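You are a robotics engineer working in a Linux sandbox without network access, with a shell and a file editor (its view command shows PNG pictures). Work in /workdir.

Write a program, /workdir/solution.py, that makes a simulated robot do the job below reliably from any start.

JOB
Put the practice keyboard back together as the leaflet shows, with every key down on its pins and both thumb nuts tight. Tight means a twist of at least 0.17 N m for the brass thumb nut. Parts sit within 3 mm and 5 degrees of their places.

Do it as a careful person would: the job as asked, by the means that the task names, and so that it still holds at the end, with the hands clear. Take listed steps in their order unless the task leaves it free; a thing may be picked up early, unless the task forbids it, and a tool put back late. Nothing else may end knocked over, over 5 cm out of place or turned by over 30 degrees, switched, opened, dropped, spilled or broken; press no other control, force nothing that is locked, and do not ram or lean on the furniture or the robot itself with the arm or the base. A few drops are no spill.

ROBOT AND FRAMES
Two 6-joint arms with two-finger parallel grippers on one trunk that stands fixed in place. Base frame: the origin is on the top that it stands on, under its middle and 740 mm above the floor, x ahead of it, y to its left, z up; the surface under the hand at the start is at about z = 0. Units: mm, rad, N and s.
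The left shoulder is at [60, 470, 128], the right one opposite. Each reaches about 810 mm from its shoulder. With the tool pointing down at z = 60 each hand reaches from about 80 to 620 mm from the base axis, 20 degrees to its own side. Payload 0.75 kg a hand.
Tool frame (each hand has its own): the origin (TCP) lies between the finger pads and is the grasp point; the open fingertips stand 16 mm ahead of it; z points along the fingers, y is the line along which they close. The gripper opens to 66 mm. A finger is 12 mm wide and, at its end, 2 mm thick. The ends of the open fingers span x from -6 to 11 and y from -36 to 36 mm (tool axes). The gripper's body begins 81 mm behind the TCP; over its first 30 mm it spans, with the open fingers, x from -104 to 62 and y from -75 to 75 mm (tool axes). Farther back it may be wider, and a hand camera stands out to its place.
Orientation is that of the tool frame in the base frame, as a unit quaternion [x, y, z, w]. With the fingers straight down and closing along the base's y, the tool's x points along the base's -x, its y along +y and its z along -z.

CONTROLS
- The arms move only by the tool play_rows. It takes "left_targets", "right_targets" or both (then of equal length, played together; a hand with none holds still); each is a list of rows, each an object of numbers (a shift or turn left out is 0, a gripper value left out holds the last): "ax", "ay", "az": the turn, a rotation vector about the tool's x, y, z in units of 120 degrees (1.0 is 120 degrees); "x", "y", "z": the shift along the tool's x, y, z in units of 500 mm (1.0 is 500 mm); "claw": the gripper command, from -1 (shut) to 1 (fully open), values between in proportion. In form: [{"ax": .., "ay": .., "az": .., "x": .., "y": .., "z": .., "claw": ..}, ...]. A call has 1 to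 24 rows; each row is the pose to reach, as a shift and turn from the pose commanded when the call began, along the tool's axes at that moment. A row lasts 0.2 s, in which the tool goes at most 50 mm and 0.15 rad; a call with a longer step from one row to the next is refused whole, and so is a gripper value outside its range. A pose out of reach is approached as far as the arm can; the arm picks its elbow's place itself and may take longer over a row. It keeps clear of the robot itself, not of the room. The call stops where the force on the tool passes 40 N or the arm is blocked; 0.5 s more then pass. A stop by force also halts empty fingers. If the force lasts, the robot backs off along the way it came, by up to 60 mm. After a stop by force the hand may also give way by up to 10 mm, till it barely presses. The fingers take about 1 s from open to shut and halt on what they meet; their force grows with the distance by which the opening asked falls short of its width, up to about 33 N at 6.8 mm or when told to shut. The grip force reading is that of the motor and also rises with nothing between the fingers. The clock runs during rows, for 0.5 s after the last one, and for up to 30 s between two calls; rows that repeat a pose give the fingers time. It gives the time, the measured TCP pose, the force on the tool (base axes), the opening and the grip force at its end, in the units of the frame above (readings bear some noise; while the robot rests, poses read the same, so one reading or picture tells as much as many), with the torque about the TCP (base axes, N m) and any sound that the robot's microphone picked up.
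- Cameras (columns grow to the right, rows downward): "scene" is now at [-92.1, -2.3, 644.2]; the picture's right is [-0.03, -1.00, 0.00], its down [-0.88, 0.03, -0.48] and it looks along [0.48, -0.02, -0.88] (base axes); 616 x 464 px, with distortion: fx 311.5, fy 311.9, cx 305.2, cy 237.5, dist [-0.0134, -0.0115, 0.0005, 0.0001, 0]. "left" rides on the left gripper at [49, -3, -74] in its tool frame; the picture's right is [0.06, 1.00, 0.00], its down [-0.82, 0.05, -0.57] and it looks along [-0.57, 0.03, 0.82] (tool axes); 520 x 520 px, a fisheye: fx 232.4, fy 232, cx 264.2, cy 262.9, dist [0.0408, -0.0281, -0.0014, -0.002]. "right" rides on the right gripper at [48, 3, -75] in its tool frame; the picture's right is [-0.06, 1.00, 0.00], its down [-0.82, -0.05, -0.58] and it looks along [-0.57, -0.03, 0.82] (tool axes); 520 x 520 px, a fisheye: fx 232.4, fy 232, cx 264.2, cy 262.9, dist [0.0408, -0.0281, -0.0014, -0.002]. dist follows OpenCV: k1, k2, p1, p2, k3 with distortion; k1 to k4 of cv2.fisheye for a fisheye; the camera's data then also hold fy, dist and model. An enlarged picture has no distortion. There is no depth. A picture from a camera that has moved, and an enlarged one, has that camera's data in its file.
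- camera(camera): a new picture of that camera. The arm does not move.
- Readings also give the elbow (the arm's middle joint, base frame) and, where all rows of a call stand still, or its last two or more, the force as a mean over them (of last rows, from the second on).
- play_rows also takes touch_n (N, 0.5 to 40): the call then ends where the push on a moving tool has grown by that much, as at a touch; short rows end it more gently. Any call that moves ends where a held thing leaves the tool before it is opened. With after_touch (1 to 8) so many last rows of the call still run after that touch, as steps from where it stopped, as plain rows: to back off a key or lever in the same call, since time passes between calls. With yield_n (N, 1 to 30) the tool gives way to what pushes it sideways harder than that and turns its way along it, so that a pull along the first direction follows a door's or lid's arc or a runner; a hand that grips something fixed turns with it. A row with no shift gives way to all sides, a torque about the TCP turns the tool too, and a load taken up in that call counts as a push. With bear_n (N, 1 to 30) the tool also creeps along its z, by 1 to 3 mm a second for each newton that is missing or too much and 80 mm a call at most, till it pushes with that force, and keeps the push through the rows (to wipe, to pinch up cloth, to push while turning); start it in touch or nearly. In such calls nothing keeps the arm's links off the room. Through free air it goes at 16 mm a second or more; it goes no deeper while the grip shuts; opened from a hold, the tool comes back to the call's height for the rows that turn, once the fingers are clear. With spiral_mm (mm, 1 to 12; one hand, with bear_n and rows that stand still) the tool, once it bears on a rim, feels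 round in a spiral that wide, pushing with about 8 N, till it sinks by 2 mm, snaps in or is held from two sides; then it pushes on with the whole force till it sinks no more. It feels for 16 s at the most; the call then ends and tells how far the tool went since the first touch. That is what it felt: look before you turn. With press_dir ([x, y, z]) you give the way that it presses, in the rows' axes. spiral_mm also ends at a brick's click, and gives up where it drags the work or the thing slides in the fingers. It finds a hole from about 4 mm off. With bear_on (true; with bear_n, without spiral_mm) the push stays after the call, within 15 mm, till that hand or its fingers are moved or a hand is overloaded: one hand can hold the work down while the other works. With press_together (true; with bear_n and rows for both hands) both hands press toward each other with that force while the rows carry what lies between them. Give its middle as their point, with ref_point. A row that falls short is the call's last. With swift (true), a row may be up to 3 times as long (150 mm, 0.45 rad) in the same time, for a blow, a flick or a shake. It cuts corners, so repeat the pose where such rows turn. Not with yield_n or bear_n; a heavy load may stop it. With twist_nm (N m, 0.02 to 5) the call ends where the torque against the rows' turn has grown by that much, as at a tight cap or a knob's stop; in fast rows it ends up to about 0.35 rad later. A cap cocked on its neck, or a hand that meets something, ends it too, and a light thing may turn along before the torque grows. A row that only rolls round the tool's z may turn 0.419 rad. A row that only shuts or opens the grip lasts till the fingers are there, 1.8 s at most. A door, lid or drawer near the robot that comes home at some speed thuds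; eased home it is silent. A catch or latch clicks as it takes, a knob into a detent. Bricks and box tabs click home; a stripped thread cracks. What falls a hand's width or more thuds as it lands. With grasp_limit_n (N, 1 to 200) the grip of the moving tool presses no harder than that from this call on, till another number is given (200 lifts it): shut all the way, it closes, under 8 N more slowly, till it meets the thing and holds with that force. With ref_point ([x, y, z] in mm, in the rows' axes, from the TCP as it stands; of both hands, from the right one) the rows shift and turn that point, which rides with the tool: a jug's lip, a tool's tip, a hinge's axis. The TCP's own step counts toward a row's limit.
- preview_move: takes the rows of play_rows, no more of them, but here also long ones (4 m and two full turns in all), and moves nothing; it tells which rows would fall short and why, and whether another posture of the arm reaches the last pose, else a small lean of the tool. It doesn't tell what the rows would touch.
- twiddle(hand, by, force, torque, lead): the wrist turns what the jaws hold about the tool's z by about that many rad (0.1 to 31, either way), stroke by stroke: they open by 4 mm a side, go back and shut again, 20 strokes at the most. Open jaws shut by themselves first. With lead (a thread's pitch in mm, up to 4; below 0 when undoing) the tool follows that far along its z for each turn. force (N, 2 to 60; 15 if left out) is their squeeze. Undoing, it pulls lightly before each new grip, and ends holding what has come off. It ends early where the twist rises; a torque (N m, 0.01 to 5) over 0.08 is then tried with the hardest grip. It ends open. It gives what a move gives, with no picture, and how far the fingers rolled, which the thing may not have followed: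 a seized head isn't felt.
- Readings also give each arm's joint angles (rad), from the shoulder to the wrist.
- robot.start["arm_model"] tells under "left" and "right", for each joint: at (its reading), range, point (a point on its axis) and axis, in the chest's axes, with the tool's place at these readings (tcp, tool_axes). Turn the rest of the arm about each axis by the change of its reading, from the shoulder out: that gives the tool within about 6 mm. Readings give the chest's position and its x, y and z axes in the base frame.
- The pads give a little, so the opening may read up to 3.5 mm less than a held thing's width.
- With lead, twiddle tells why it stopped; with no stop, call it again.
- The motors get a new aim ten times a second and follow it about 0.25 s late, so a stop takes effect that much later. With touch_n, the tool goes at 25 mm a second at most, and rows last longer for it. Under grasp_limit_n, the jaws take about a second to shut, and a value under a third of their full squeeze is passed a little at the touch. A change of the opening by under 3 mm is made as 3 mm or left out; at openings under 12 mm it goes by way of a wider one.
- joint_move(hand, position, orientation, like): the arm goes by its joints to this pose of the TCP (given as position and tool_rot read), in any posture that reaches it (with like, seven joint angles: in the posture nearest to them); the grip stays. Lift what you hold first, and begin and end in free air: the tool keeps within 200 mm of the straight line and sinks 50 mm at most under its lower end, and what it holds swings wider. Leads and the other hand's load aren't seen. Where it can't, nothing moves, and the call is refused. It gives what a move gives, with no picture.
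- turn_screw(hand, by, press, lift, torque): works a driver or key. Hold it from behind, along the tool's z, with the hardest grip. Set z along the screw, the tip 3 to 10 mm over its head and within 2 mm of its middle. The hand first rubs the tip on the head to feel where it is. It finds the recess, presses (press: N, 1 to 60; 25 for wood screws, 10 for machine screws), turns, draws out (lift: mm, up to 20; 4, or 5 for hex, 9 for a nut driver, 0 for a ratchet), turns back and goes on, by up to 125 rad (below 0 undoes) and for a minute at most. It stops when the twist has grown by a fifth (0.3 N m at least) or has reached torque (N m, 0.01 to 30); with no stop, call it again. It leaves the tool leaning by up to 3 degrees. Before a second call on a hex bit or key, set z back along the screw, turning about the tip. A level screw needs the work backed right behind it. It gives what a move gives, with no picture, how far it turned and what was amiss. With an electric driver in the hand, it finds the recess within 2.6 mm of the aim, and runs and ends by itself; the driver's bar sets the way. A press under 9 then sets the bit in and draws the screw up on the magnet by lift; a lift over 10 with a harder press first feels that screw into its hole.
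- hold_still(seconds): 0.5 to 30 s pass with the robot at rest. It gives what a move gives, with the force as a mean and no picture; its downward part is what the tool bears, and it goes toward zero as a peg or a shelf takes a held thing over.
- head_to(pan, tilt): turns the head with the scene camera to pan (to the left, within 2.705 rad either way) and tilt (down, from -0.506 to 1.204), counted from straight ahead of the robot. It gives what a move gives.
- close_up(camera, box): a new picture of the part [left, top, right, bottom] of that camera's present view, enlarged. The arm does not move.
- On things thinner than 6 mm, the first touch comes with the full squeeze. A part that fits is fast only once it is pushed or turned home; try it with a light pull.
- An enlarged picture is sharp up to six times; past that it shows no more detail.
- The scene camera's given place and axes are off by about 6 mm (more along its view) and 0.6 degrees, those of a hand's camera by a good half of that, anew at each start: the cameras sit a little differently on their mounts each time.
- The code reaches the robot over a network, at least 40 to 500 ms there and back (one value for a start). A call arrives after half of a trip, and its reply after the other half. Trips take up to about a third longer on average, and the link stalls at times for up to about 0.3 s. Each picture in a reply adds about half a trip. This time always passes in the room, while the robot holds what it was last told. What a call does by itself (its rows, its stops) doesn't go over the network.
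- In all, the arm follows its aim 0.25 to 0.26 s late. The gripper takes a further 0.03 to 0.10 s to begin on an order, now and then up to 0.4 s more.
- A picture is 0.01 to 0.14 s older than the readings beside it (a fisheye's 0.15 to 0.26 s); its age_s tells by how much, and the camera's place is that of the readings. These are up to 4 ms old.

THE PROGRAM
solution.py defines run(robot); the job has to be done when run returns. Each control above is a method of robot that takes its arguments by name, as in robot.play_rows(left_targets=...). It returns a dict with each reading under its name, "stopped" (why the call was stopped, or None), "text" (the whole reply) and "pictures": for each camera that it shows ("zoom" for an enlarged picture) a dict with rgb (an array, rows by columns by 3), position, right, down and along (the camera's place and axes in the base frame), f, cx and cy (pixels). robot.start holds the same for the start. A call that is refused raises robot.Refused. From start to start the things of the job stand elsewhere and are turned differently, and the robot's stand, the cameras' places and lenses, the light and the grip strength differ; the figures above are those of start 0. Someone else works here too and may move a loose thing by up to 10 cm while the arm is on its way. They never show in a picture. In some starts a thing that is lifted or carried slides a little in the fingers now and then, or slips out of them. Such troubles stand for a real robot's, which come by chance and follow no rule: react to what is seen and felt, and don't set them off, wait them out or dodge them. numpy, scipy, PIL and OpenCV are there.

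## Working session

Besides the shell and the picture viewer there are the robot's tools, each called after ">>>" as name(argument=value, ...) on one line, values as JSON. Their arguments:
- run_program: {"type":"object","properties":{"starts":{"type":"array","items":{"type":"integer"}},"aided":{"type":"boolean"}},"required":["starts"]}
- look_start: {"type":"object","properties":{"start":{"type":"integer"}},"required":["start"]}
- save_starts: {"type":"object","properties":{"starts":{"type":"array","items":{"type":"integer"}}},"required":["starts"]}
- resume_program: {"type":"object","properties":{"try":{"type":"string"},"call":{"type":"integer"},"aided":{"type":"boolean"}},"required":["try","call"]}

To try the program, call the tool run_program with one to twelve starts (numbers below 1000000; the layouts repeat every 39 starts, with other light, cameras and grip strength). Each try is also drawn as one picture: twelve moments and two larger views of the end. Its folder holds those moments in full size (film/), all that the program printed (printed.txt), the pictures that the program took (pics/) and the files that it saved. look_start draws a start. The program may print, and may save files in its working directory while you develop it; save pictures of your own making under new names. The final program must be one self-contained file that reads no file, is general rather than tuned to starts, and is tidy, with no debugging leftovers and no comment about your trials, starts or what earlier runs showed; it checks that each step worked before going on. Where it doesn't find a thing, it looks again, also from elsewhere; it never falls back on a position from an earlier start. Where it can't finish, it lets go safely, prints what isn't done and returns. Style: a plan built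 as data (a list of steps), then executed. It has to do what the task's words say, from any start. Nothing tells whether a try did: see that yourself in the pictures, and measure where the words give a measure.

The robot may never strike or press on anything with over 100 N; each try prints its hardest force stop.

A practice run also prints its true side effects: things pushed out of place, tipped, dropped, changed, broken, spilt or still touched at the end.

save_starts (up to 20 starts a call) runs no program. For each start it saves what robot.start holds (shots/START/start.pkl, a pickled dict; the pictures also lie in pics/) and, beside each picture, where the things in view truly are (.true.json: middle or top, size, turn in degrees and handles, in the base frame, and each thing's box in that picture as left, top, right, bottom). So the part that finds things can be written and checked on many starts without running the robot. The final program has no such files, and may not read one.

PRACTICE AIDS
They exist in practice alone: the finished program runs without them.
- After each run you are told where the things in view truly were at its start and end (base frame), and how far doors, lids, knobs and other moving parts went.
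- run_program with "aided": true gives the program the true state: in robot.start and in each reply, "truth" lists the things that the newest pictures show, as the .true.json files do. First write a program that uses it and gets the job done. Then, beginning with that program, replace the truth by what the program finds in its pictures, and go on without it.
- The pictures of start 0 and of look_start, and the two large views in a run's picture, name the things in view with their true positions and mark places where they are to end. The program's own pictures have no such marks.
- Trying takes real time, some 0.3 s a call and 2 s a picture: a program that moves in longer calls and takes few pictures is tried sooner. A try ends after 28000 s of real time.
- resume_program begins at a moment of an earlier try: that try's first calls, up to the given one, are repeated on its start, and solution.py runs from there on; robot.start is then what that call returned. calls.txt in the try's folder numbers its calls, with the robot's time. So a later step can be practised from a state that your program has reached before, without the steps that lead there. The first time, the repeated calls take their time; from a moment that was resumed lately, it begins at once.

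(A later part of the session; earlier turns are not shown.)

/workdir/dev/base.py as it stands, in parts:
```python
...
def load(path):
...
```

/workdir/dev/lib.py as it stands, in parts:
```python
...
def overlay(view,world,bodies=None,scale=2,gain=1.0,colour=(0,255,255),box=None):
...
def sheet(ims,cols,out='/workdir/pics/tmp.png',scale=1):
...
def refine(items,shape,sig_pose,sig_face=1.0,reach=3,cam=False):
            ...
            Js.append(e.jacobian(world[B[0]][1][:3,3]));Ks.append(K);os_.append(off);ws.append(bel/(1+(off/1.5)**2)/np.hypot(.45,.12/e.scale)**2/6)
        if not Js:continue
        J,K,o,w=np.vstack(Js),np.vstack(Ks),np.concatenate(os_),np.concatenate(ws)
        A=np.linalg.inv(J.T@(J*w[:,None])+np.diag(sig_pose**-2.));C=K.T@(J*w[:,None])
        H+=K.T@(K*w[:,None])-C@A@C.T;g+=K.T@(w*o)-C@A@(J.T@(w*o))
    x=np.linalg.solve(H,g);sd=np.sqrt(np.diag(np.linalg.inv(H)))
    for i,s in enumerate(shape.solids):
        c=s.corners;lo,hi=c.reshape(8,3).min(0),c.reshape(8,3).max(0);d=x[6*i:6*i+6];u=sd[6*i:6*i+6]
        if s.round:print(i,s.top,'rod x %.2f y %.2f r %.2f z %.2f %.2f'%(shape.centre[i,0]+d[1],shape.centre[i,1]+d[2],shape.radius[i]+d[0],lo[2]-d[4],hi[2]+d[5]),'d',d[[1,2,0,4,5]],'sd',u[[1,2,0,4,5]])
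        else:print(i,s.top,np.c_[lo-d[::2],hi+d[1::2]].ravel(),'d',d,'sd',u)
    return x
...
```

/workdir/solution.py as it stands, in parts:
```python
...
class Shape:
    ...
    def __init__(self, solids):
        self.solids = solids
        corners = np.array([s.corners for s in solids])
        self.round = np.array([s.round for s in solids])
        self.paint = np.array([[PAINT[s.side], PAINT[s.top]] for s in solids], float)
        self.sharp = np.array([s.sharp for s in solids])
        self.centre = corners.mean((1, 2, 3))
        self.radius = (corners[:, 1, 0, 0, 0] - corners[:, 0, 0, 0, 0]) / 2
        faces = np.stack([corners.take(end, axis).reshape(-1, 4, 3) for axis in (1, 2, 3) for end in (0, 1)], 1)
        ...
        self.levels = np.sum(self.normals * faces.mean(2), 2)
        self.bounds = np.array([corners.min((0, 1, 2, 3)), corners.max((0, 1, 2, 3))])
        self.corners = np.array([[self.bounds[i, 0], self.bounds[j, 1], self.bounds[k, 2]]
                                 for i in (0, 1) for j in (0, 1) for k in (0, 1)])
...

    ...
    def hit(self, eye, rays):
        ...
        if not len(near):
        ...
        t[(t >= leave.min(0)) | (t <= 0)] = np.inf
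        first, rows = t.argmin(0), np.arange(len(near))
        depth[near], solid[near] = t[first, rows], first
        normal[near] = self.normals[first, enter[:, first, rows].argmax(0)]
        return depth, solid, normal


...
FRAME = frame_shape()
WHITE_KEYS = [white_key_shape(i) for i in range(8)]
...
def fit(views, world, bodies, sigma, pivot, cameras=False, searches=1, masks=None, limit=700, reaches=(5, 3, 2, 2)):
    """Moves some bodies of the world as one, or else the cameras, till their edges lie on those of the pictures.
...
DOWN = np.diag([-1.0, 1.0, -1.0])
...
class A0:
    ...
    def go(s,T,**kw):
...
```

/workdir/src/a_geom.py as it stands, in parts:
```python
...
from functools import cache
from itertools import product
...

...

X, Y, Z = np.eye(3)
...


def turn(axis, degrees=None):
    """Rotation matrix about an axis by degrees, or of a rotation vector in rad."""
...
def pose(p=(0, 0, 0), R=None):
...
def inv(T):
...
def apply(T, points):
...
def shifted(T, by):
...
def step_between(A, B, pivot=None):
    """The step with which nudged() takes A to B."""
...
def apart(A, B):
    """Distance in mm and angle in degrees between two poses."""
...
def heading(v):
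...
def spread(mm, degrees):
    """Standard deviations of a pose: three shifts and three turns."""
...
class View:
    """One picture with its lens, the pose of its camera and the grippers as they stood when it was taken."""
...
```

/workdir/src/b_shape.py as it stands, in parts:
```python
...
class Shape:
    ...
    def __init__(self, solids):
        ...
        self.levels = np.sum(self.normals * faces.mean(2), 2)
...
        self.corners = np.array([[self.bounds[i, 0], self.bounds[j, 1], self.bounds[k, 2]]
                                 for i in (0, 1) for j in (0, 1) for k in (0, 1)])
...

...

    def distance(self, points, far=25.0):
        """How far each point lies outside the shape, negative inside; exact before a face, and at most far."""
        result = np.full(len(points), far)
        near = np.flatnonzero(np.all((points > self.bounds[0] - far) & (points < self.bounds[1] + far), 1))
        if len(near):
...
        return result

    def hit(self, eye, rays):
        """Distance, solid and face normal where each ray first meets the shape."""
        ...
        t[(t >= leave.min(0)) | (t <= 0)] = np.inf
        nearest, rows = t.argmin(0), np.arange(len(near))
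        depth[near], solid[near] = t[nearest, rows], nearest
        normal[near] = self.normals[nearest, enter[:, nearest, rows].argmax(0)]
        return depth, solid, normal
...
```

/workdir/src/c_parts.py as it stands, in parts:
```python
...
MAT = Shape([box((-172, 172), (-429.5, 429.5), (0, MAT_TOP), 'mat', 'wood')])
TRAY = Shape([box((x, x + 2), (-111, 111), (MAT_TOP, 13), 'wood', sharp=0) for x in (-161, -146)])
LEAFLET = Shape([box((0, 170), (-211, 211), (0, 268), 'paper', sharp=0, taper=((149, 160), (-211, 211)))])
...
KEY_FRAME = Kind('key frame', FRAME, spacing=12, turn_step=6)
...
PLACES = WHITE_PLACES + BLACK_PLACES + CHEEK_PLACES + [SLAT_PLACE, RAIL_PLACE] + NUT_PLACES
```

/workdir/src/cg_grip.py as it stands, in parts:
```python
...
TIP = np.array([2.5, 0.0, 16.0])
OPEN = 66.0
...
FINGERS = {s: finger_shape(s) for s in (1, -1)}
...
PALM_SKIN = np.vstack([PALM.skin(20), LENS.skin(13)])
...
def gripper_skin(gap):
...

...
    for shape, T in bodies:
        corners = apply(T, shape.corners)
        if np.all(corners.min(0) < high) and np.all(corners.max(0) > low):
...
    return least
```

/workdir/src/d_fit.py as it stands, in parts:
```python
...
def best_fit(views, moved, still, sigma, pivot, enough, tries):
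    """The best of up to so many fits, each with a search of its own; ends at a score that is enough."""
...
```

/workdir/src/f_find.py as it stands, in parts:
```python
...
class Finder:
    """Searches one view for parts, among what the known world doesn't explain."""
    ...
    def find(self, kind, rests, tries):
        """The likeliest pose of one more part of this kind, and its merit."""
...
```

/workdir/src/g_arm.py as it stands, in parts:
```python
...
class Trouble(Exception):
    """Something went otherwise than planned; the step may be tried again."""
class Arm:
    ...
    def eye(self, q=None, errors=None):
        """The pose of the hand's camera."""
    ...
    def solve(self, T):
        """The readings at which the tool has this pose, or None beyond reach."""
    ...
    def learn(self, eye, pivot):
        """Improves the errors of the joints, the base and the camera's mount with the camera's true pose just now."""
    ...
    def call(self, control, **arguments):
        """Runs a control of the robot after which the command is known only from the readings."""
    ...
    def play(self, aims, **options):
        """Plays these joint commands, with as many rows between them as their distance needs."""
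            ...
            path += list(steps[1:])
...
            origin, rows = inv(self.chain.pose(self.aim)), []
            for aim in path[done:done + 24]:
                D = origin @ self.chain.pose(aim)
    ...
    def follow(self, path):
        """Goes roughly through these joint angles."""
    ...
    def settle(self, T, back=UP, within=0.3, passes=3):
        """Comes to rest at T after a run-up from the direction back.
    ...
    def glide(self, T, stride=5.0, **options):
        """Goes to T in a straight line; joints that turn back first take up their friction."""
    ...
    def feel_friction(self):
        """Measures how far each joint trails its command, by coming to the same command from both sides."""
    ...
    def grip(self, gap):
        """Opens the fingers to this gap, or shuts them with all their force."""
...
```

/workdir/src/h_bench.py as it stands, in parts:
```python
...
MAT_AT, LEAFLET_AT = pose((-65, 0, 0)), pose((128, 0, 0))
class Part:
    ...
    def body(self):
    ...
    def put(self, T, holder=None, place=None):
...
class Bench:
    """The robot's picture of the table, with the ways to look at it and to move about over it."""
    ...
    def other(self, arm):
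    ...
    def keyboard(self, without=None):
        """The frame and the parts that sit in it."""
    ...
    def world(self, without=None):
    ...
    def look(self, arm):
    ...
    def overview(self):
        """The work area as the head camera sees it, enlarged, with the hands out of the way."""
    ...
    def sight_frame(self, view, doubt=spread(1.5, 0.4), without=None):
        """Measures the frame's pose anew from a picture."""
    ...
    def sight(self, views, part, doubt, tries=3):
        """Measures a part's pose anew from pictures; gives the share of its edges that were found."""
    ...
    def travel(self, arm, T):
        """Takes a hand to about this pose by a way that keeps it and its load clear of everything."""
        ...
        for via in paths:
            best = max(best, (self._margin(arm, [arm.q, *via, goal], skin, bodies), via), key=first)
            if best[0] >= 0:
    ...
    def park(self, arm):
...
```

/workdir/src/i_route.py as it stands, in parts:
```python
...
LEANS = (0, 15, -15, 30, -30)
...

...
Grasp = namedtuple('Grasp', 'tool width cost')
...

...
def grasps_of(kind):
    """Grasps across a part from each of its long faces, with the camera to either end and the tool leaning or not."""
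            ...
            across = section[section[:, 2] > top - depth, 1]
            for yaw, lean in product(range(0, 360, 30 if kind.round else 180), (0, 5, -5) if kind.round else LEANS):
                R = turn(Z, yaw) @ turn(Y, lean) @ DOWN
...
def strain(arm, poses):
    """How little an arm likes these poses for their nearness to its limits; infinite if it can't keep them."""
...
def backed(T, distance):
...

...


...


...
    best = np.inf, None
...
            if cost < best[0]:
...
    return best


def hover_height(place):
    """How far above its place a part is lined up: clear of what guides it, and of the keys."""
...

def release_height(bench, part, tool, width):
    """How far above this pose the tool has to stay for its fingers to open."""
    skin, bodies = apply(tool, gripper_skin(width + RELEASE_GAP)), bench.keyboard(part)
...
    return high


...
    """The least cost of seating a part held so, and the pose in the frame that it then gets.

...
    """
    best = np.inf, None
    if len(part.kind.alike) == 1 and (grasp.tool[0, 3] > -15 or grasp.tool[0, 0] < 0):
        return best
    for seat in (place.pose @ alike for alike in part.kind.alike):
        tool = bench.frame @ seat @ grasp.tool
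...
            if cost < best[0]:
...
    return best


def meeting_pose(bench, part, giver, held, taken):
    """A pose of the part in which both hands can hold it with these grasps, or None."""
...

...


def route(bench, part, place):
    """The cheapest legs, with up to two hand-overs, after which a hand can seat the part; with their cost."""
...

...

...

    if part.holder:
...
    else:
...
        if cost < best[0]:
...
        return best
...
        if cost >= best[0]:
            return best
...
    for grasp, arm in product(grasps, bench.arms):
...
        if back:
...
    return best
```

```bash
cd /workdir && python - <<'E'
s=open('src/b_shape.py').read()
a=s.index('    def distance(');b=s.index('    def hit(')
s=s[:a]+'''    def distance(self, points, far=25.0):
        """How far each point lies outside the shape, negative inside; exact before a face, and at most far."""
        result = np.full(len(points), far)
        near = np.flatnonzero(np.all((points > self.bounds[0] - far) & (points < self.bounds[1] + far), 1))
        if len(near):
            p = points[near]
            close = np.all((self.low < p.max(0) + far) & (self.high > p.min(0) - far), 1)
            over = self.normals[close].transpose(1, 0, 2) @ p.T - self.levels[close].T[..., None]
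            rods = close & self.round
            over[:4, self.round[close]] = np.linalg.norm(p[:, :2] - self.centre[rods, None, :2], axis=2) - self.radius[rods, None]
            result[near] = over.max(0).min(0, initial=far)
        return result

'''+s[b:]
s=s.replace("""        self.bounds = np.array([corners.min((0, 1, 2, 3)), corners.max((0, 1, 2, 3))])
""","""        self.low, self.high = corners.min((1, 2, 3)), corners.max((1, 2, 3))
        self.bounds = np.array([self.low.min(0), self.high.max(0)])
""")
open('src/b_shape.py','w').write(s)
s=open('src/cg_grip.py').read()
a=s.index('def clearance(')
s=s[:a]+'''def clearance(points, bodies, far=25.0):
    """Least distance, up to far, from these points to the bodies and the table."""
    low, high = points.min(0) - far, points.max(0) + far
    least = min(far, points[:, 2].min())
    for shape, T in bodies:
        corners = apply(T, shape.corners)
        if np.all(corners.min(0) < high) and np.all(corners.max(0) > low):
            least = min(least, shape.distance(apply(inv(T), points), far).min())
    return least


'''
open('src/cg_grip.py','w').write(s)

s=open('src/i_route.py').read()
s=s.replace("""# An arm takes the part with a grasp: from where it lies, or from the other hand, which then holds it at the meeting pose.
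Leg = namedtuple('Leg', 'arm grasp meeting')""","""# An arm takes the part with a grasp: from the other hand, which then holds it at the meeting pose, or from where it
# lies, with the tool tilted sideways by some degrees if something stands close beside it.
Leg = namedtuple('Leg', 'arm grasp meeting tilt', defaults=(None, 0))""")
s=s.replace("(0,) if kind.round else LEANS","(0, 5, -5) if kind.round else LEANS")
a=s.index('def pick_cost');b=s.index('def hover_height')
s=s[:a]+'''def taking_pose(part, leg):
    T = part.T @ leg.grasp.tool @ pose(TIP, turn(X, leg.tilt)) @ pose(-TIP)
    return shifted(T, 0.3 * leg.grasp.width * abs(np.radians(leg.tilt)) * Z)


def pick(bench, arm, part, grasp):
    """The cost of picking a part up with this grasp, and the leg that does it."""
    best = np.inf, None
    for tilt in (0, 7, -7):
        leg = Leg(arm, grasp, tilt=tilt)
        T, cost = taking_pose(part, leg), grasp.cost + 0.3 * abs(tilt)
        if T[2, 2] < -0.75 and cost < best[0]:
            cost += strain(arm, [T, backed(T, 65), shifted(T, 45 * Z)]) + 0.3 * max(0, CLOTH_HEIGHT - apply(T, PALM_SKIN)[:, 2].min())
            if cost < best[0]:
                skin, bodies = apply(T, gripper_skin(grasp.width + SPARE_GAP / 2)), bench.world(part)
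                beside = clearance(skin, [body for body in bodies if body[0] is not MAT], 5.0) if skin[:, 2].min() > 5 else \\
                    clearance(skin + 4 * Z, [body for body in bodies if body[0] is not MAT], 5.0)
                if clearance(skin, bodies, 1.0) > 0.3:
                    best = min(best, (cost + 0.8 * (5 - beside), leg), key=first)
    return best


'''+s[b:]
a=s.index('def release_height');b=s.index('def meeting_pose')
s=s[:a]+'''def release_height(bench, part, tool, width):
    """How far above this pose the tool has to stay for its fingers to open."""
    skin, bodies = apply(tool, gripper_skin(width + RELEASE_GAP)), bench.keyboard(part)
    low, high = -0.4, 32.0
    while high - low > 0.6:
        height = 0.0 if low < 0 else (low + high) / 2
        low, high = (low, height) if clearance(skin + height * Z, bodies, 2.0) > 1.0 else (height, high)
    return high


def seating(bench, arm, part, grasp, place, drops):
    """The least cost of seating a part held so, and the pose in the frame that it then gets.

    drops remembers the release heights that were already worked out.
    """
    best = np.inf, None
    if len(part.kind.alike) == 1 and (grasp.tool[0, 3] > -15 or grasp.tool[0, 0] < 0):
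        return best
    for seat in (place.pose @ alike for alike in part.kind.alike):
        tool = bench.frame @ seat @ grasp.tool
        if tool[2, 2] < -0.75 and abs(tool[2, 1]) < 0.2:
            cost = strain(arm, [tool, shifted(tool, (hover_height(place) + 10) * Z)])
            if cost < best[0]:
                tag = tuple(np.rint(4 * tool + 0.123).ravel())
                if tag not in drops:
                    drops[tag] = release_height(bench, part, tool, grasp.width)
                best = min(best, (cost + 0.3 * drops[tag] if drops[tag] < place.entry - 2 else np.inf, seat), key=first)
    return best


'''+s[b:]
a=s.index('def route(')
s=s[:a]+'''def holding(part):
    return Grasp(inv(part.at), part.width, 0.0)


def route(bench, part, place):
    """The cheapest legs, with up to two hand-overs, after which a hand can seat the part; with their cost."""
    grasps, drops = grasps_of(part.kind), {}

    def cheapest(options):
        return sorted((option for option in options if option[0] < np.inf), key=first)

    def handed(one, two):
        meeting = None if one.arm is two.arm else meeting_pose(bench, part, one.arm, one.grasp, two.grasp)
        return None if meeting is None else two._replace(meeting=meeting)

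    if part.holder:
        starts = [(0.0, Leg(part.holder, holding(part)))]
    else:
        starts = cheapest(pick(bench, arm, part, grasp) for arm, grasp in product(bench.arms, grasps))
    best = np.inf, []
    for cost, leg in starts:
        if cost < best[0]:
            best = min(best, (cost + seating(bench, leg.arm, part, leg.grasp, place, drops)[0], [leg]), key=first)
    if best[0] < HAND_OVER_COST + 4 or part.kind.round:
        return best
    ends = cheapest((grasp.cost + seating(bench, arm, part, grasp, place, drops)[0], Leg(arm, grasp))
                    for arm, grasp in product(bench.arms, grasps))
    for cost, start, end in cheapest((a + b + HAND_OVER_COST, start, end) for (a, start), (b, end) in product(starts, ends)):
        if cost >= best[0]:
            return best
        if leg := handed(start, end):
            return cost, [start, leg]
    for grasp, arm in product(grasps, bench.arms):
        between = Leg(arm, grasp)
        out = next(((cost, start, leg) for cost, start in starts[:40] if (leg := handed(start, between))), None)
        back = out and next(((cost, leg) for cost, end in ends[:40] if (leg := handed(between, end))), None)
        if back:
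            return min(best, (out[0] + grasp.cost + back[0] + 2 * HAND_OVER_COST, [*out[1:], back[1]]), key=first)
    return best


'''
s=s.replace("SPARE_GAP, RELEASE_GAP, CLOTH_HEIGHT = 18.0, 6.0, 60.0","SPARE_GAP, RELEASE_GAP, CLOTH_HEIGHT, HAND_OVER_COST = 18.0, 6.0, 60.0, 7.0")
s=s.replace("""                beside = clearance(skin, [body for body in bodies if body[0] is not MAT], 5.0) if skin[:, 2].min() > 5 else \\
                    clearance(skin + 4 * Z, [body for body in bodies if body[0] is not MAT], 5.0)
                if clearance(skin, bodies, 1.0) > 0.3:
                    best = min(best, (cost + 0.8 * (5 - beside), leg), key=first)
""","""                if clearance(skin, bodies, 1.0) > 0.3:
                    best = min(best, (cost + 0.8 * (5 - room_beside(skin, bodies)), leg), key=first)
""")
s=s.replace('''def pick(bench''','''def room_beside(points, bodies):
    """Clearance of these points, up to 5 mm, from all but the table and the mat."""
    return clearance(points[points[:, 2] > 5], [body for body in bodies if body[0] is not MAT], 5.0)


def pick(bench''')
open('src/i_route.py','w').write(s)
s=open('src/a_geom.py').read()
s=s.replace("X, Y, Z = np.eye(3)\n","X, Y, Z = np.eye(3)\nfirst = itemgetter(0)\n").replace("from itertools import product","from itertools import product\nfrom operator import itemgetter")
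open('src/a_geom.py','w').write(s)
s=open('src/g_arm.py').read()
s=s.replace("for first in range(1, len(path), 24):","for done in range(1, len(path), 24):").replace("path[first:first + 24]","path[done:done + 24]")
open('src/g_arm.py','w').write(s)
s=open('src/h_bench.py').read()
s=s.replace("key=lambda found: found[0]","key=first")
open('src/h_bench.py','w').write(s)
s=open('src/b_shape.py').read()
s=s.replace("first, rows = t.argmin(0)","nearest, rows = t.argmin(0)").replace("t[first, rows], first","t[nearest, rows], nearest").replace("self.normals[first, enter[:, first, rows]","self.normals[nearest, enter[:, nearest, rows]")
open('src/b_shape.py','w').write(s)
E
cat > src/j_skills.py <<'E'
# ------------------------------------------------------------------- skills

IN_HAND = spread(1.5, 1.5)
# Views of the frame for calibrating an arm: bearing from the frame's middle, counted from the shoulder's; the tool's
# tilt and its roll joint in degrees; its distance in mm.
CALIBRATION_VIEWS = ((0, 40, 20, 230), (35, 35, -50, 190), (-35, 30, -120, 170), (0, 20, -60, 140), (-30, 45, 60, 170),
                     (20, 30, 130, 150), (0, 60, 0, 330), (45, 50, 70, 260), (-20, 40, -140, 130), (10, 35, 150, 200))


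def survey(bench):
    """Finds the frame, the mat and the parts, and corrects the head camera's pose by the first two."""
    view = bench.overview()
    given = view.T
    T, merit = Finder(view, bench.fixtures).find(KEY_FRAME, UPRIGHT, 8)
    if merit < 0.15:
        raise Trouble('the frame was not found')
    frame = pose(T[:3, 3] * [1, 1, 0], turn(Z, heading(T[:3, 0])))
    view.T = frame @ inv(T) @ view.T
    mat, leaflet, pivot = frame @ MAT_AT, (LEAFLET, frame @ LEAFLET_AT), frame[:3, 3]
    result = best_fit([view], [(FRAME, frame)], [(MAT, mat), leaflet], spread(4, 0.5), pivot, 0.55, 4)
    if result.score < 0.35:
        raise Trouble('the frame was not made out clearly')
    view.T = inv(result.motion) @ view.T
    mat = best_fit([view], [(MAT, mat)], [(FRAME, frame)], spread((5, 5, 0.1), (0.02, 0.02, 1)), pivot, 0.5, 4).motion @ mat
    view.T = inv(fit([view], [(FRAME, frame), (MAT, mat)], [leaflet], spread(3, 0.3), pivot).motion) @ view.T
    bench.frame, bench.scene_error = frame, view.T @ inv(given)
    bench.fixtures += [(MAT, mat), (TRAY, mat), leaflet]
    log('frame', frame[:3, 3], heading(frame[:3, 0]), merit, result.score)  # dbg
    search(bench, view, bench.parts)


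def search(bench, view, parts):
    """Looks for these parts in a view: first for those that lie upright, then for any."""
    finder = Finder(view, bench.world())
    for rests, tries, least in ((UPRIGHT, 7, 0.5), (UPRIGHT + ON_ITS_SIDE + OVERTURNED, 16, 0.2)):
        for part in parts:
            if part.at is None:
                T, merit = finder.find(part.kind, rests, tries)
                if merit > least:
                    part.put(T)
                    finder.learn(*part.body)
                    log('found', part.kind.name, '%.2f' % merit, part.middle.round(), T[2, :3])  # dbg
    keep('search', view, bench.world())  # dbg


def calibrate(bench, side):
    """Shows an arm's camera the frame from all round, and learns from that where the arm truly is."""
    arm = next(arm for arm in bench.arms if arm.side == side)
    middle = apply(bench.frame, FRAME.middle)
    bearing = heading(arm.chain.shoulder - middle)
    for swing, tilt, roll, distance in CALIBRATION_VIEWS:
        R = turn(Z, bearing + swing * arm.chain.sign) @ turn(Y, tilt) @ DOWN
        q = arm.solve(backed(pose(middle, R), distance))
        if q is None:
            continue
        T = arm.pose(np.r_[q[:5], np.radians(roll)])
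        if strain(arm, [T]) == np.inf or clearance(apply(T, gripper_skin(OPEN + 30)) - 20 * Z, bench.world()) < 20:
            continue
        bench.travel(arm, T)
        view = bench.look(arm)
        doubt = spread(*((12, 2.5), (5, 1.2), (3, 0.7))[min(len(arm.sightings), 2)])
        known = [body for body in bench.world() if body[0].owner is not None]
        rough = best_fit([view], known, [], doubt, apply(view.T, 100 * Z), 0.35, 10)
        view.T = inv(rough.motion) @ view.T
        frame, *rest = bench.world()
        fine = best_fit([view], [frame], rest, spread(1.5, 0.5), middle, 0.5, 2)
        view.T = inv(fine.motion) @ view.T
        log('calib', side, (swing, tilt, roll, distance), '%.2f %.2f' % (rough.score, fine.score), fine.count, step_between(arm.eye(), view.T, middle) * [1, 1, 1, 57.3, 57.3, 57.3])  # dbg
        keep('calib', view, bench.world())  # dbg
        if fine.score > 0.42:
            arm.learn(view.T, middle)
    if len(arm.sightings) < 4:
        raise Trouble(f'the {side} arm could not be calibrated')
    bench.travel(arm, pose((330, 200 * arm.chain.sign, 170), DOWN))
    arm.feel_friction()


def approach_gap(bench, part, leg):
    """The widest opening, up to the usual one, with which the fingers pass what lies beside the part."""
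    T, bodies = taking_pose(part, leg), bench.world(part)
    gaps = leg.grasp.width + np.array([SPARE_GAP, 13, 9])
    return next((gap for gap in gaps if room_beside(apply(T, gripper_skin(gap)), bodies) > 3), leg.grasp.width + 6)


def take(bench, part, leg):
    """Looks closely at a part and grips it; gives up early if it isn't where the leg was planned for."""
    arm, giver, planned = leg.arm, part.holder, part.T
    bench.travel(arm, backed(taking_pose(part, leg), 65))
    arm.grip(leg.grasp.width + 35)
    view = bench.look(arm)
    if bench.sight([view], part, spread(4, 2), 4) < 0.4:
        if giver:
            raise Trouble(f'the {part.kind.name} is not seen in the other hand')
        part.put(None)
        search(bench, view, [part])
        return
    if not giver and np.any(np.array(apart(planned, part.T)) > (12, 8)):
        return
    arm.grip(approach_gap(bench, part, leg))
    back = -taking_pose(part, leg)[:3, 2]
    bench.travel(arm, backed(taking_pose(part, leg), 35))
    arm.settle(backed(taking_pose(part, leg), 20), back, within=1.5, passes=2)
    if bench.sight([bench.look(arm)], part, spread(1.5, 1)) < 0.35:
        arm.glide(backed(arm.pose(), 45))
        return
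    arm.settle(backed(taking_pose(part, leg), 15), back, within=0.6, passes=2)
    arm.glide(taking_pose(part, leg))
    arm.grip(0)
    if not -4.5 < arm.gap - leg.grasp.width < 2:
        arm.grip(approach_gap(bench, part, leg))
        arm.glide(backed(arm.pose(), 45))
        raise Trouble(f'the fingers missed the {part.kind.name}')
    part.put(arm.pose() @ inv(leg.grasp.tool), arm)
    if giver:
        giver.grip(part.width + SPARE_GAP)
        giver.glide(backed(giver.pose(), 50))
        bench.park(giver)
    else:
        arm.glide(shifted(arm.pose(), 42 * Z))
    part.width = leg.grasp.width
    check_hold(bench, part, bench.look(arm))


def check_hold(bench, part, view):
    """Measures how a part lies in the hand."""
    if part.holder.gap < part.width - 4.5:
        part.put(None)
        raise Trouble(f'the {part.kind.name} slipped out of the hand')
    if bench.sight([view], part, IN_HAND) < 0.4 and bench.sight([view], part, spread(5, 6), 5) < 0.35:
        raise Trouble(f'the {part.kind.name} is not made out in the hand')


def fetch(bench, place):
    """Gets a part for this place into a hand that can seat it."""
    for _ in range(8):
        held = [part for part in bench.parts if part.holder]
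        loose = [part for part in bench.parts if part.kind is place.kind and not part.place]
        if not held and all(part.at is None for part in loose):
            search(bench, bench.overview(), loose)
        options = [(*route(bench, part, place), part) for part in held or loose if part.at is not None]
        cost, legs, part = min(options, key=first, default=(np.inf, [], None))
        log('route', place.name, '%.1f' % cost, [(leg.arm.side, apply(leg.grasp.tool, TIP).round(), leg.grasp.tool[:3, 2].round(1), leg.tilt) for leg in legs])  # dbg
        if cost == np.inf:
            raise Trouble(f'no {place.kind.name} was found that can be brought to its place')
        if not held:
            bench.park(bench.other(legs[0].arm))
            take(bench, part, legs[0])
        elif len(legs) > 1:
            bench.travel(part.holder, legs[1].meeting @ inv(part.at))
            take(bench, part, legs[1])
        else:
            return part
    raise Trouble(f'the {place.kind.name} was not got hold of')


def astray(bench, part, seat):
    """How far a part's corners are from those of its seat: the most sideways, and the least and most upward."""
    corners = part.kind.shape.corners
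    miss = apply(inv(bench.frame) @ part.T, corners) - apply(seat, corners)
    return np.linalg.norm(miss[:, :2], axis=1).max(), miss[:, 2].min(), miss[:, 2].max()


def line_up(bench, part, seat, height):
    """Brings a held part to rest exactly this far above its seat, ready to go straight down."""
    arm = part.holder

    def tool(up):
        return shifted(bench.frame @ seat, up * Z) @ inv(part.at)

    bench.travel(arm, tool(height + 16))
    arm.settle(tool(height + 5), within=2, passes=2)
    for attempt in range(6):
        view = bench.look(arm)
        bench.sight_frame(view)
        check_hold(bench, part, view)
        aside, low, high = astray(bench, part, seat)
        log(' lined', '%.2f %.1f %.1f' % (aside, low - height, high - height), (inv(shifted(seat, height * Z)) @ inv(bench.frame) @ part.T)[:3, 3])  # dbg
        if attempt and aside < 0.35 + 0.12 * attempt and high - low < 1.5:
            return
        arm.settle(tool(height))
    raise Trouble(f'the {part.kind.name} could not be lined up')


def lower(bench, part, place):
    """Lines a held part up, lets it down onto what guides it and lets go."""
    arm = part.holder
    seat = seating(bench, arm, part, holding(part), place, {})[1]
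    line_up(bench, part, seat, hover_height(place))
    drop = release_height(bench, part, bench.frame @ seat @ inv(part.at), part.width)
    for height in (max(place.entry - 7, drop), drop + 0.3):
        arm.glide(shifted(arm.pose(), (height - np.mean(astray(bench, part, seat)[1:])) * Z))
        view = bench.look(arm)
        bench.sight_frame(view)
        check_hold(bench, part, view)
        aside, low, high = astray(bench, part, seat)
        log(' lowered', '%.2f %.1f %.1f' % (aside, low - height, high - height), (inv(shifted(seat, height * Z)) @ inv(bench.frame) @ part.T)[:3, 3])  # dbg
        if high > height + 3.5:
            arm.glide(shifted(arm.pose(), (hover_height(place) + 5 - low) * Z))
            raise Trouble(f'the {part.kind.name} caught on the way down')
    arm.grip(part.width + RELEASE_GAP)
    part.put(bench.frame @ seat, place=place)
    arm.glide(shifted(arm.pose(), 22 * Z))
    arm.grip(50)
    view = bench.look(arm)
    bench.sight_frame(view, without=part)
    score = bench.sight([view], part, spread((0.7, 0.7, 3), (0.7, 1.5, 0.7)))
    log(' SEATED', place.name, '%.2f' % score, np.array(astray(bench, part, seat)))  # dbg


def fit_part(bench, place):
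    lower(bench, fetch(bench, place), place)


E
cat > src/k_plan.py <<'E'
# ----------------------------------------------------------------- the plan

Step = namedtuple('Step', 'what action arguments')

PLAN = ([Step('finding the frame and the parts', survey, ())]
        + [Step(f'calibrating the {side} arm', calibrate, (side,)) for side in ('left', 'right')]
        + [Step(f'seating the {place.name}', fit_part, (place,)) for place in PLACES[:-2]])


def run(robot):
    bench = Bench(robot)
    for step in PLAN:
        for _ in range(3):
            log('==', step.what, 't', bench.arms[0].reply['t'], bench.arms[1].reply['t'])  # dbg
            try:
                step.action(bench, *step.arguments)
                break
            except Trouble as trouble:
                print(f'{step.what}: {trouble}')
                log('TROUBLE', trouble)  # dbg
        else:
            return
    for arm in bench.arms:
        bench.park(arm)
E
cat > dev/debug.py <<'E'


import pickle, time, os
np.set_printoptions(precision=2, suppress=True, linewidth=220)
_LOG = open('log.txt', 'w'); _T0 = time.time(); _N = [0]
def log(*a):
    print('%4.0f' % (time.time() - _T0), *a, file=_LOG); _LOG.flush()
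def keep(name, view, world):
    _N[0] += 1
    shapes = {id(v): k for k, v in globals().items() if isinstance(v, Shape)}
    shapes.update({id(v): f'WHITE_KEYS[{i}]' for i, v in enumerate(WHITE_KEYS)}); shapes.update({id(v): f'FINGERS[{i}]' for i, v in FINGERS.items()})
    d = {k: v for k, v in view.__dict__.items() if k not in ('log', 'rgb', 'grippers')}
    d['png'] = cv2.imencode('.png', view.rgb)[1]
    pickle.dump((d, [(shapes[id(s)], T) for s, T in world], [(shapes[id(s)], T) for s, T in view.grippers]), open('k%03d_%s.pkl' % (_N[0], name), 'wb'))
    log('    [k%03d]' % _N[0])
E
cat >> dev/lib.py <<'E'
def kept(run,n):
    f=glob.glob(f'/workdir/runs/{run}/k{n:03d}_*.pkl')[0];d,W,G=pickle.load(open(f,'rb'));rgb=cv2.imdecode(d.pop('png'),1)
    v=View(dict(right=X,down=Y,along=Z,position=X,f=1,cx=0,cy=0,rgb=rgb));v.__dict__.update(d)
    v.grippers=[(eval(s),T) for s,T in G];return v,[(eval(s),T) for s,T in W]
E
cat > show.py <<'E'
exec(open('/workdir/dev/lib.py').read())
# show.py run cols scale n1 n2 ... [box=l,t,r,b] [raw]
args=[a for a in sys.argv[4:] if a.isdigit()];box=next((eval(a[4:]) for a in sys.argv if a.startswith('box=')),None);ims=[]
for n in map(int,args):
    v,W=kept(sys.argv[1],n);W=W+[g for g in v.grippers if g[0].owner is not None];v.grippers=[g for g in v.grippers if g[0].owner is None]
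    ims.append(overlay(v,W,[] if 'raw' in sys.argv else None,float(sys.argv[3]),1.2,box=box))
sheet(ims,int(sys.argv[2]))
E
cat > build.sh <<'E'
#!/bin/bash
# build.sh final | build.sh [extra dev file]
cd /workdir
if [ "$1" = final ]; then cat src/*.py | grep -v '# dbg$' > solution.py; else cat src/*.py dev/debug.py $1 > solution.py; fi
python -c "import ast;ast.parse(open('solution.py').read())" && wc -l solution.py
E
chmod +x build.sh; python /tmp/b.py 1 | tail -7; echo "PLAN = PLAN[:7]" > /tmp/p.py; ./build.sh /tmp/p.py
```

```text
  black key A sharp [ 237. -157.   23.] 2.0 r s-40 z25 dir[ 0.5 -0.  -0.9] cam+1 0.1s
  left cheek [ 425. -328.   25.] 14.2 r s0 z25 dir[-0.5  0.  -0.9] cam-1 > l s-36 z29 dir[ 0.5 -0.  -0.9] cam+1 4.0s
  right cheek [516. 539.  11.] 11.9 l s0 z17 dir[ 0. -1. -0.] cam-1 > r s-36 z27 dir[ 0.3 -0.  -1. ] cam+1 1.1s
  front slat [185.  80.  21.] 4.8 l s0 z20 dir[ 0.  0. -1.] cam-1 1.3s
  red rail [230.  80.  12.] 8.2 l s0 z4 dir[ 0.5  0.  -0.9] cam-1 0.4s
  left thumb nut [342. 488.  14.] 0.6 l s-2 z4 dir[ 0.  0. -1.] cam-1 0.1s
  right thumb nut [ 311. -329.   14.] 2.5 r s-2 z5 dir[ 0.1  0.  -1. ] cam-1 0.1s
1677 solution.py
```

>>> run_program(starts=[12], aided=true)

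```text
start 12: the program ran to its end; ended at 555 s after 227 calls; force stops 0; side effects: kb white2 is still touched; picture: runs/016_start12/film.png
truly, at the start (base frame, mm): red-dot piano key middle [431.0, 242.0, 22.0], turned 180.0 degrees; orange-dot piano key middle [485.0, -282.0, 22.0], turned 0.0 degrees; yellow-dot piano key middle [327.0, -282.0, 22.0], turned 0.0 degrees; green-dot piano key middle [480.0, 242.0, 22.0], turned 180.0 degrees; teal-dot piano key middle [336.0, 242.0, 22.0], turned 180.0 degrees; blue-dot piano key middle [379.0, -282.0, 22.0], turned 0.0 degrees; purple-dot piano key middle [392.0, 242.0, 22.0], turned 180.0 degrees; pink-dot piano key middle [433.0, -282.0, 22.0], turned 0.0 degrees; black piano key middle [290.0, 217.0, 24.0], turned 180.0 degrees; black piano key middle [247.0, 217.0, 24.0], turned 180.0 degrees; black piano key middle [204.0, 217.0, 24.0], turned 180.0 degrees; black piano key middle [282.0, -257.0, 24.0], turned 0.0 degrees; black piano key middle [237.0, -257.0, 24.0], turned 0.0 degrees; cheek block middle [477.0, 413.0, 25.0], turned -126.0 degrees; cheek block middle [425.0, -428.0, 25.0], turned -90.0 degrees; front slat middle [185.0, -20.0, 21.0], turned -90.0 degrees
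truly, at the end (base frame, mm): red-dot piano key middle [384.0, 62.0, 54.0], turned -90.0 degrees; orange-dot piano key middle [385.0, 39.0, 54.0], turned -90.0 degrees; yellow-dot piano key middle [383.0, 13.0, 90.0], turned -90.0 degrees; green-dot piano key middle [480.0, 242.0, 22.0], turned 180.0 degrees; teal-dot piano key middle [336.0, 242.0, 22.0], turned 180.0 degrees; blue-dot piano key middle [379.0, -282.0, 22.0], turned 0.0 degrees; purple-dot piano key middle [392.0, 242.0, 22.0], turned 180.0 degrees; pink-dot piano key middle [433.0, -282.0, 22.0], turned 0.0 degrees; black piano key middle [290.0, 217.0, 24.0], turned 180.0 degrees; black piano key middle [247.0, 217.0, 24.0], turned 180.0 degrees; black piano key middle [204.0, 217.0, 24.0], turned 180.0 degrees; black piano key middle [282.0, -257.0, 24.0], turned 0.0 degrees; black piano key middle [237.0, -257.0, 24.0], turned 0.0 degrees; cheek block middle [477.0, 413.0, 25.0], turned -126.0 degrees; cheek block middle [425.0, -428.0, 25.0], turned -90.0 degrees; front slat middle [185.0, -20.0, 21.0], turned -90.0 degrees
seating the white key E: the white key E could not be lined up
seating the white key E: the white key E caught on the way down
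seating the white key E: the white key E could not be lined up
```

```bash
cd /workdir && grep -v '\[k[0-9]*\]$' runs/016_start12/log.txt | grep -v found | cut -c1-190 | sed 's/  */ /g' | awk '/calibrating the right/{skip=1} /seating/{skip=0} !skip || /friction/' | grep -v 'travel' | head -75
```

```text
 0 == finding the frame and the parts t 0.0 0.0
 15 frame [407.77 -11.26 0. ] 0.22080295358471383 0.49658294782501927 0.6087796154378952
 113 == calibrating the left arm t 3.5 8.8
 138 calib left (0, 40, 20, 230) 0.61 0.57 700 [ 8.77 18.8 -13.19 2.14 1.05 0.03]
 138 learn left rms 0.36 [-18.79 7.93 1.4 6.49 30.72 -22.4 ] [ 7.35 3.65 -0.99 1.2 -0.42] [0.08 0.09 0.03]
 143 calib left (35, 35, -50, 190) 0.58 0.58 700 [ 0.75 1.73 0.31 -0.44 -0.15 0.22]
 143 learn left rms 0.42 [-10.01 12.33 -9.68 0.89 38.58 -10.3 ] [ 8.98 8.43 -0.51 0.13 1.96] [ 0.01 -0.02 0.02]
 146 calib left (-35, 30, -120, 170) 0.59 0.53 700 [-5.29 0.77 1.64 -0.05 -0.08 -0.45]
 146 learn left rms 1.13 [ -7.91 -8.39 10.32 -0.2 40.39 -10.01] [11.59 5.92 -2.83 -0.54 3.97] [-0.03 -0.07 0.02]
 150 calib left (0, 20, -60, 140) 0.53 0.58 700 [-0.49 0.66 0.51 -0.01 -0.04 -0.02]
 150 learn left rms 1.20 [ -7.7 -11.46 13.89 -0.12 39.87 -9.9 ] [12.38 5.52 -2.87 -1.1 3.87] [-0.05 -0.07 0.03]
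 157 calib left (-30, 45, 60, 170) 0.59 0.54 700 [-1.95 -0.14 -0.72 0.03 0.2 -0.33]
 157 learn left rms 1.16 [-3.59 -6.86 7.43 -1.86 42.44 -6.03] [12.68 7.4 -2.64 -0.53 4.08] [-0.09 -0.07 0.02]
 161 calib left (20, 30, 130, 150) 0.63 0.59 700 [ 0.22 -0.41 -1.37 0.28 -0.34 0.06]
 161 learn left rms 1.30 [-5.5 -3.1 2.96 -1.87 44.11 -7.99] [11.37 7.36 -2.27 -0.42 4.11] [-0.08 -0.15 0.02]
 167 calib left (0, 60, 0, 330) 0.59 0.49 700 [-1.79 -2.6 0.71 -0.12 0.2 0.05]
 167 learn left rms 1.69 [-4.34 -2.96 2.6 -3.31 43.09 -5.75] [11.21 7.86 -2.29 -0.28 4.38] [-0. -0.16 0.01]
 172 calib left (-20, 40, -140, 130) 0.58 0.59 700 [-0.08 0.4 0.78 -0.11 0.13 -0.05]
 172 learn left rms 1.66 [-3.79 -3.66 3.49 -3.15 43.02 -5.3 ] [11.68 7.8 -2.24 -0.35 4.13] [-0.02 -0.18 0.01]
 180 calib left (10, 35, 150, 200) 0.66 0.60 700 [-0.18 -0.37 -1.83 -0.09 0.14 -0.09]
 181 learn left rms 1.72 [-3.59 -3. 2.92 -2.35 42.82 -5.59] [11.74 8.17 -2.31 -0.35 4.34] [-0.05 -0.16 0.01]
 189 friction left [ 4.81 12.73 4.43 0.9 3.23 4.53] aim change [-0.48 1.84 2.02 1.35 -0.67 0.79]
 251 friction right [ 6.81 10.54 5.98 2.23 3.27 6.04] aim change [ 1.71 0.74 1.42 -2.67 1.82 1.81]
 251 == seating the white key C t 101.4 168.0
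 251 route white key C 0.0 [('left', array([-40., 0., 8.]), array([ 0., 0., -1.]), 0)]
 258 grip left 48.1 48.0 0.1 None
 259 sight white key C 0.87 190 [ 0.89 1.04 -0.48 -0.85 -0.34 -0.31] sd [0.19 0.33 1.24 0.61 1.53 0.09]
 260 grip left 31.1 31.0 0.0 None
 264 settle left [ 1.15 -0.92 0.1 ] [-0.03 -0.24 -0.13] [ 1.31 1.79 -3.1 -1.73 -2.62 -0.11] F [1.7, -0.5, 2.8]
 265 sight white key C 0.93 186 [-0.49 0.04 -0.68 0.41 -0.05 0.01] sd [0.11 0.18 0.59 0.32 0.83 0.07]
 267 settle left [-0.51 0.92 -1.88] [-0.03 0.46 -0.13] [-3.43 4.27 0.28 5.14 2.18 -8.28] F [-1.1, 1.8, 1.3]
 269 settle left [ 0.25 -0.3 1.48] [ 0.1 -0.19 0.14] [ 1.86 -2.46 -1.7 -3.7 2.16 6.08] F [0.7, 0.7, 3.0]
 271 glide left [ 0.62 -0.15 0.79] [-0.04 -0.37 0.07] [ 0.83 -2.91 1.76 -3.11 -4.82 3.77] F [0.4, -1.1, 2.3]
 275 grip left 0 11.8 33.5 None
 281 glide left [-1.98 2.34 -0.95] [ 0.33 0.28 -0.04] [-1.37 -3.07 8.06 -2.88 2. -0.92] F [-0.6, 0.2, -4.0]
 282 sight white key C 0.89 181 [ 0.11 0.46 -0.74 0.79 -0.34 0.06] sd [0.14 0.15 0.47 0.27 1.13 0.07]
 282 route white key C 0.0 [('left', array([-39., -0., 8.]), array([ 0., -0., -1.]), 0)]
 296 settle left [ 0.36 -0.75 0.27] [-0.18 -0.18 0.02] [ 0.62 -0.4 -0.2 -0.81 -3.81 1.09] F [0.6, -0.6, 1.4]
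 297 frame 0.63 0.64 588 [-0.31 0.52 -0.41 0.1 0.27 0.13]
 297 sight white key C 0.93 178 [ 0.11 -0.01 0.03 -0.04 -0.04 0.01] sd [0.13 0.14 0.44 1.13 0.26 0.07]
 297 lined 1.73 4.7 6.7 [ 0.85 -1.34 5.83]
 300 settle left [ 0.08 0.2 -0.23] [ 0.05 -0. -0.09] [-0.14 0.27 0.32 -0.57 0.15 -1.64] F [0.7, -0.4, 1.8]
 304 settle left [0.45 0.36 0.84] [-0.16 0.06 -0.03] [-2.14 -1.92 0.38 2.52 -0.13 -3.03] F [1.1, -1.0, 1.5]
 307 settle left [-0.14 -0.36 -0.49] [-0.13 -0.15 -0.06] [ 0.95 -1.39 4.01 -0.78 -5.99 0.16] F [2.1, -0.2, 2.4]
 308 frame 0.61 0.62 580 [-0.11 0.03 -0.37 0.05 0.01 0. ]
 308 sight white key C 0.93 178 [ 0. -0. -0.02 0.1 0.01 -0. ] sd [0.13 0.14 0.44 1.12 0.26 0.07]
 308 lined 0.50 -0.4 0.2 [-0.16 -0.37 -0.08]
 311 settle left [-1.02 0.41 -0.5 ] [0.19 0.14 0.36] [ 1.15 -0.02 1.71 0.08 2.47 7.44] F [1.2, -1.0, 2.1]
 314 settle left [ 1.23 -0.49 0.88] [-0.06 -0.11 -0.21] [-1.07 2.17 -6.62 -0.89 2.55 -4.57] F [0.6, -1.3, 1.7]
 317 settle left [-0.59 0.72 -0.02] [-0.05 0.09 -0.09] [-0.63 -3.29 5.59 1.89 -2.09 -2.61] F [1.4, -1.0, 1.3]
 319 frame 0.60 0.60 554 [ 0.08 0.04 0.17 -0.01 -0.03 0.03]
 319 sight white key C 0.92 179 [-0.02 0.01 -0.03 0.17 0.05 0.01] sd [0.13 0.14 0.44 1.13 0.26 0.07]
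 319 lined 1.34 -0.6 0.1 [-0.88 0.74 -0.29]
 322 settle left [ 0.64 -0.3 0.6 ] [0.06 0. 0.31] [-0.47 2.54 -6.33 -0.56 4.63 4.95] F [0.3, -0.5, 1.5]
 325 settle left [-0.81 -0.71 -0.07] [-0.2 -0.27 -0.32] [ 2.88 -3.73 6.56 -1.86 -8.45 -2.39] F [1.2, -0.9, 1.8]
 328 settle left [-0.55 0.52 -0.38] [0.14 0.06 0. ] [ 0.53 -0.63 2.35 -0.64 0.79 0.7 ] F [1.0, -0.4, 1.4]
 329 frame 0.61 0.61 560 [-0.14 -0.05 0.07 -0.02 0.01 -0.08]
 329 sight white key C 0.93 179 [ 0. 0.01 -0.03 0.14 0.03 0. ] sd [0.13 0.14 0.44 1.13 0.26 0.07]
 329 lined 1.19 -0.7 -0.3 [-0.73 0.79 -0.49]
 332 settle left [ 0.66 0.17 -0.09] [-0.05 0.07 0.13] [-1.91 1.01 -1.39 1.6 0.41 0.1 ] F [0.6, -0.3, 2.2]
 336 settle left [ 0.34 -0.46 -0.57] [0.18 0.02 0.02] [ 0.62 4.6 -5.82 -1.58 4.01 1.16] F [1.7, -0.5, 1.8]
 339 settle left [-0.64 0.32 0.68] [0.05 0.03 0.02] [ 0.73 -2.16 1.3 -0.15 1.79 1.1 ] F [0.9, -0.3, 1.3]
 340 frame 0.62 0.61 590 [-0.09 0.04 -0.11 0.01 0.02 -0.03]
 340 sight white key C 0.92 179 [0. 0.01 0. 0.12 0.03 0. ] sd [0.13 0.14 0.44 1.13 0.26 0.07]
 340 lined 0.98 0.7 0.8 [-0.81 0.46 0.76]
 343 settle left [ 0.7 -1.45 -0.02] [-0.17 -0.18 0.06] [ 0.93 2.79 -4.56 -0.92 -2.46 2.18] F [0.7, -0.5, 1.7]
 346 settle left [-0.56 1.22 -1.11] [0.04 0.15 0.04] [-1.22 -2.55 8.01 1.73 -3.37 -0.76] F [1.0, 0.3, 1.8]
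 349 settle left [0.67 0.19 1.07] [0.01 0.05 0.02] [-1.53 0.62 -4.67 0.53 4.7 -1.26] F [1.1, -0.2, 2.2]
 351 frame 0.61 0.61 566 [ 0.07 -0. 0.11 -0.05 -0. 0.1 ]
 351 sight white key C 0.93 180 [ 0.02 -0.01 0.02 0.06 0.01 0. ] sd [0.13 0.14 0.44 1.12 0.25 0.07]
 351 lined 0.70 0.9 1.2 [0.55 0.24 1.03]
 353 glide left [-0.57 0.03 0.53] [ 0. 0.02 -0.03] [ 0.78 -1.53 0.77 0.3 1.04 0.14] F [0.8, -0.9, 1.4]
 354 frame 0.62 0.62 537 [ 0.29 -0.04 0.27 0.04 -0.1 -0.03]
 354 sight white key C 0.93 177 [-0.01 -0. 0. 0.04 -0.03 -0. ] sd [0.13 0.14 0.44 1.13 0.26 0.07]
 354 lowered 0.58 -0.1 0.5 [-0.26 0.31 0.15]
```

```bash
cd /workdir && cat > dev/x6.py <<'E'
def run(robot):
    A=Arm(robot,'left');ch=A.chain
    T=pose((350,90,150),turn(Z,-180)@DOWN)
    A.follow([ch.solve(T)])
    A.call(robot.joint_move,hand='left',position=T[:3,3].tolist(),orientation=Rotation.from_matrix(T[:3,:3]).as_quat().tolist());q0=A.aim=ch.solve(T)
    def rec(tag):log(tag,((A.aim-q0)*1000).round(1),((A.q-q0)*1000).round(1),((A.q-A.aim)*1000).round(1))
    rec('start');one=np.ones(6)/1000
    A.play([q0-40*one]*3);rec('back')
    for k in range(-24,13,2):A.play([q0+k*one]);rec('up')
    for k in range(3):A.play([A.aim]*5);rec('hold')
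    for k in range(8,-33,-4):A.play([q0+k*one]);rec('down')
    for k in range(5):A.play([q0-40*one*s for s in EASING]);rec('ease')
    for k in range(5):A.play([q0-40*one*s for s in (1,1,1,.8,.6,.4,.2,0,0)]);rec('ramp')
    for k in range(5):A.play([q0-40*one*s for s in (1,1,1,0,0)]);rec('step')
    for k in range(5):A.play([q0-40*one*s for s in (1,1,-.85,-.85,.7,.7,-.55,-.55,.4,.4,-.3,-.3,.2,.2,-.1,-.1,0,0)]);rec('shake')
E
./build.sh dev/x6.py
```

```text
1691 solution.py
```

>>> run_program(starts=[12], aided=true)

```text
start 12: the program ran to its end; ended at 110 s after 57 calls; force stops 0; side effects: none; picture: runs/017_start12/film.png
truly, at the start (base frame, mm): red-dot piano key middle [431.0, 242.0, 22.0], turned 180.0 degrees; orange-dot piano key middle [485.0, -282.0, 22.0], turned 0.0 degrees; yellow-dot piano key middle [327.0, -282.0, 22.0], turned 0.0 degrees; green-dot piano key middle [480.0, 242.0, 22.0], turned 180.0 degrees; teal-dot piano key middle [336.0, 242.0, 22.0], turned 180.0 degrees; blue-dot piano key middle [379.0, -282.0, 22.0], turned 0.0 degrees; purple-dot piano key middle [392.0, 242.0, 22.0], turned 180.0 degrees; pink-dot piano key middle [433.0, -282.0, 22.0], turned 0.0 degrees; black piano key middle [290.0, 217.0, 24.0], turned 180.0 degrees; black piano key middle [247.0, 217.0, 24.0], turned 180.0 degrees; black piano key middle [204.0, 217.0, 24.0], turned 180.0 degrees; black piano key middle [282.0, -257.0, 24.0], turned 0.0 degrees; black piano key middle [237.0, -257.0, 24.0], turned 0.0 degrees; cheek block middle [477.0, 413.0, 25.0], turned -126.0 degrees; cheek block middle [425.0, -428.0, 25.0], turned -90.0 degrees; front slat middle [185.0, -20.0, 21.0], turned -90.0 degrees
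truly, at the end (base frame, mm): red-dot piano key middle [431.0, 242.0, 22.0], turned 180.0 degrees; orange-dot piano key middle [485.0, -282.0, 22.0], turned 0.0 degrees; yellow-dot piano key middle [327.0, -282.0, 22.0], turned 0.0 degrees; green-dot piano key middle [480.0, 242.0, 22.0], turned 180.0 degrees; teal-dot piano key middle [336.0, 242.0, 22.0], turned 180.0 degrees; blue-dot piano key middle [379.0, -282.0, 22.0], turned 0.0 degrees; purple-dot piano key middle [392.0, 242.0, 22.0], turned 180.0 degrees; pink-dot piano key middle [433.0, -282.0, 22.0], turned 0.0 degrees; black piano key middle [290.0, 217.0, 24.0], turned 180.0 degrees; black piano key middle [247.0, 217.0, 24.0], turned 180.0 degrees; black piano key middle [204.0, 217.0, 24.0], turned 180.0 degrees; black piano key middle [282.0, -257.0, 24.0], turned 0.0 degrees; black piano key middle [237.0, -257.0, 24.0], turned 0.0 degrees; cheek block middle [477.0, 413.0, 25.0], turned -126.0 degrees; cheek block middle [425.0, -428.0, 25.0], turned -90.0 degrees; front slat middle [185.0, -20.0, 21.0], turned -90.0 degrees
```

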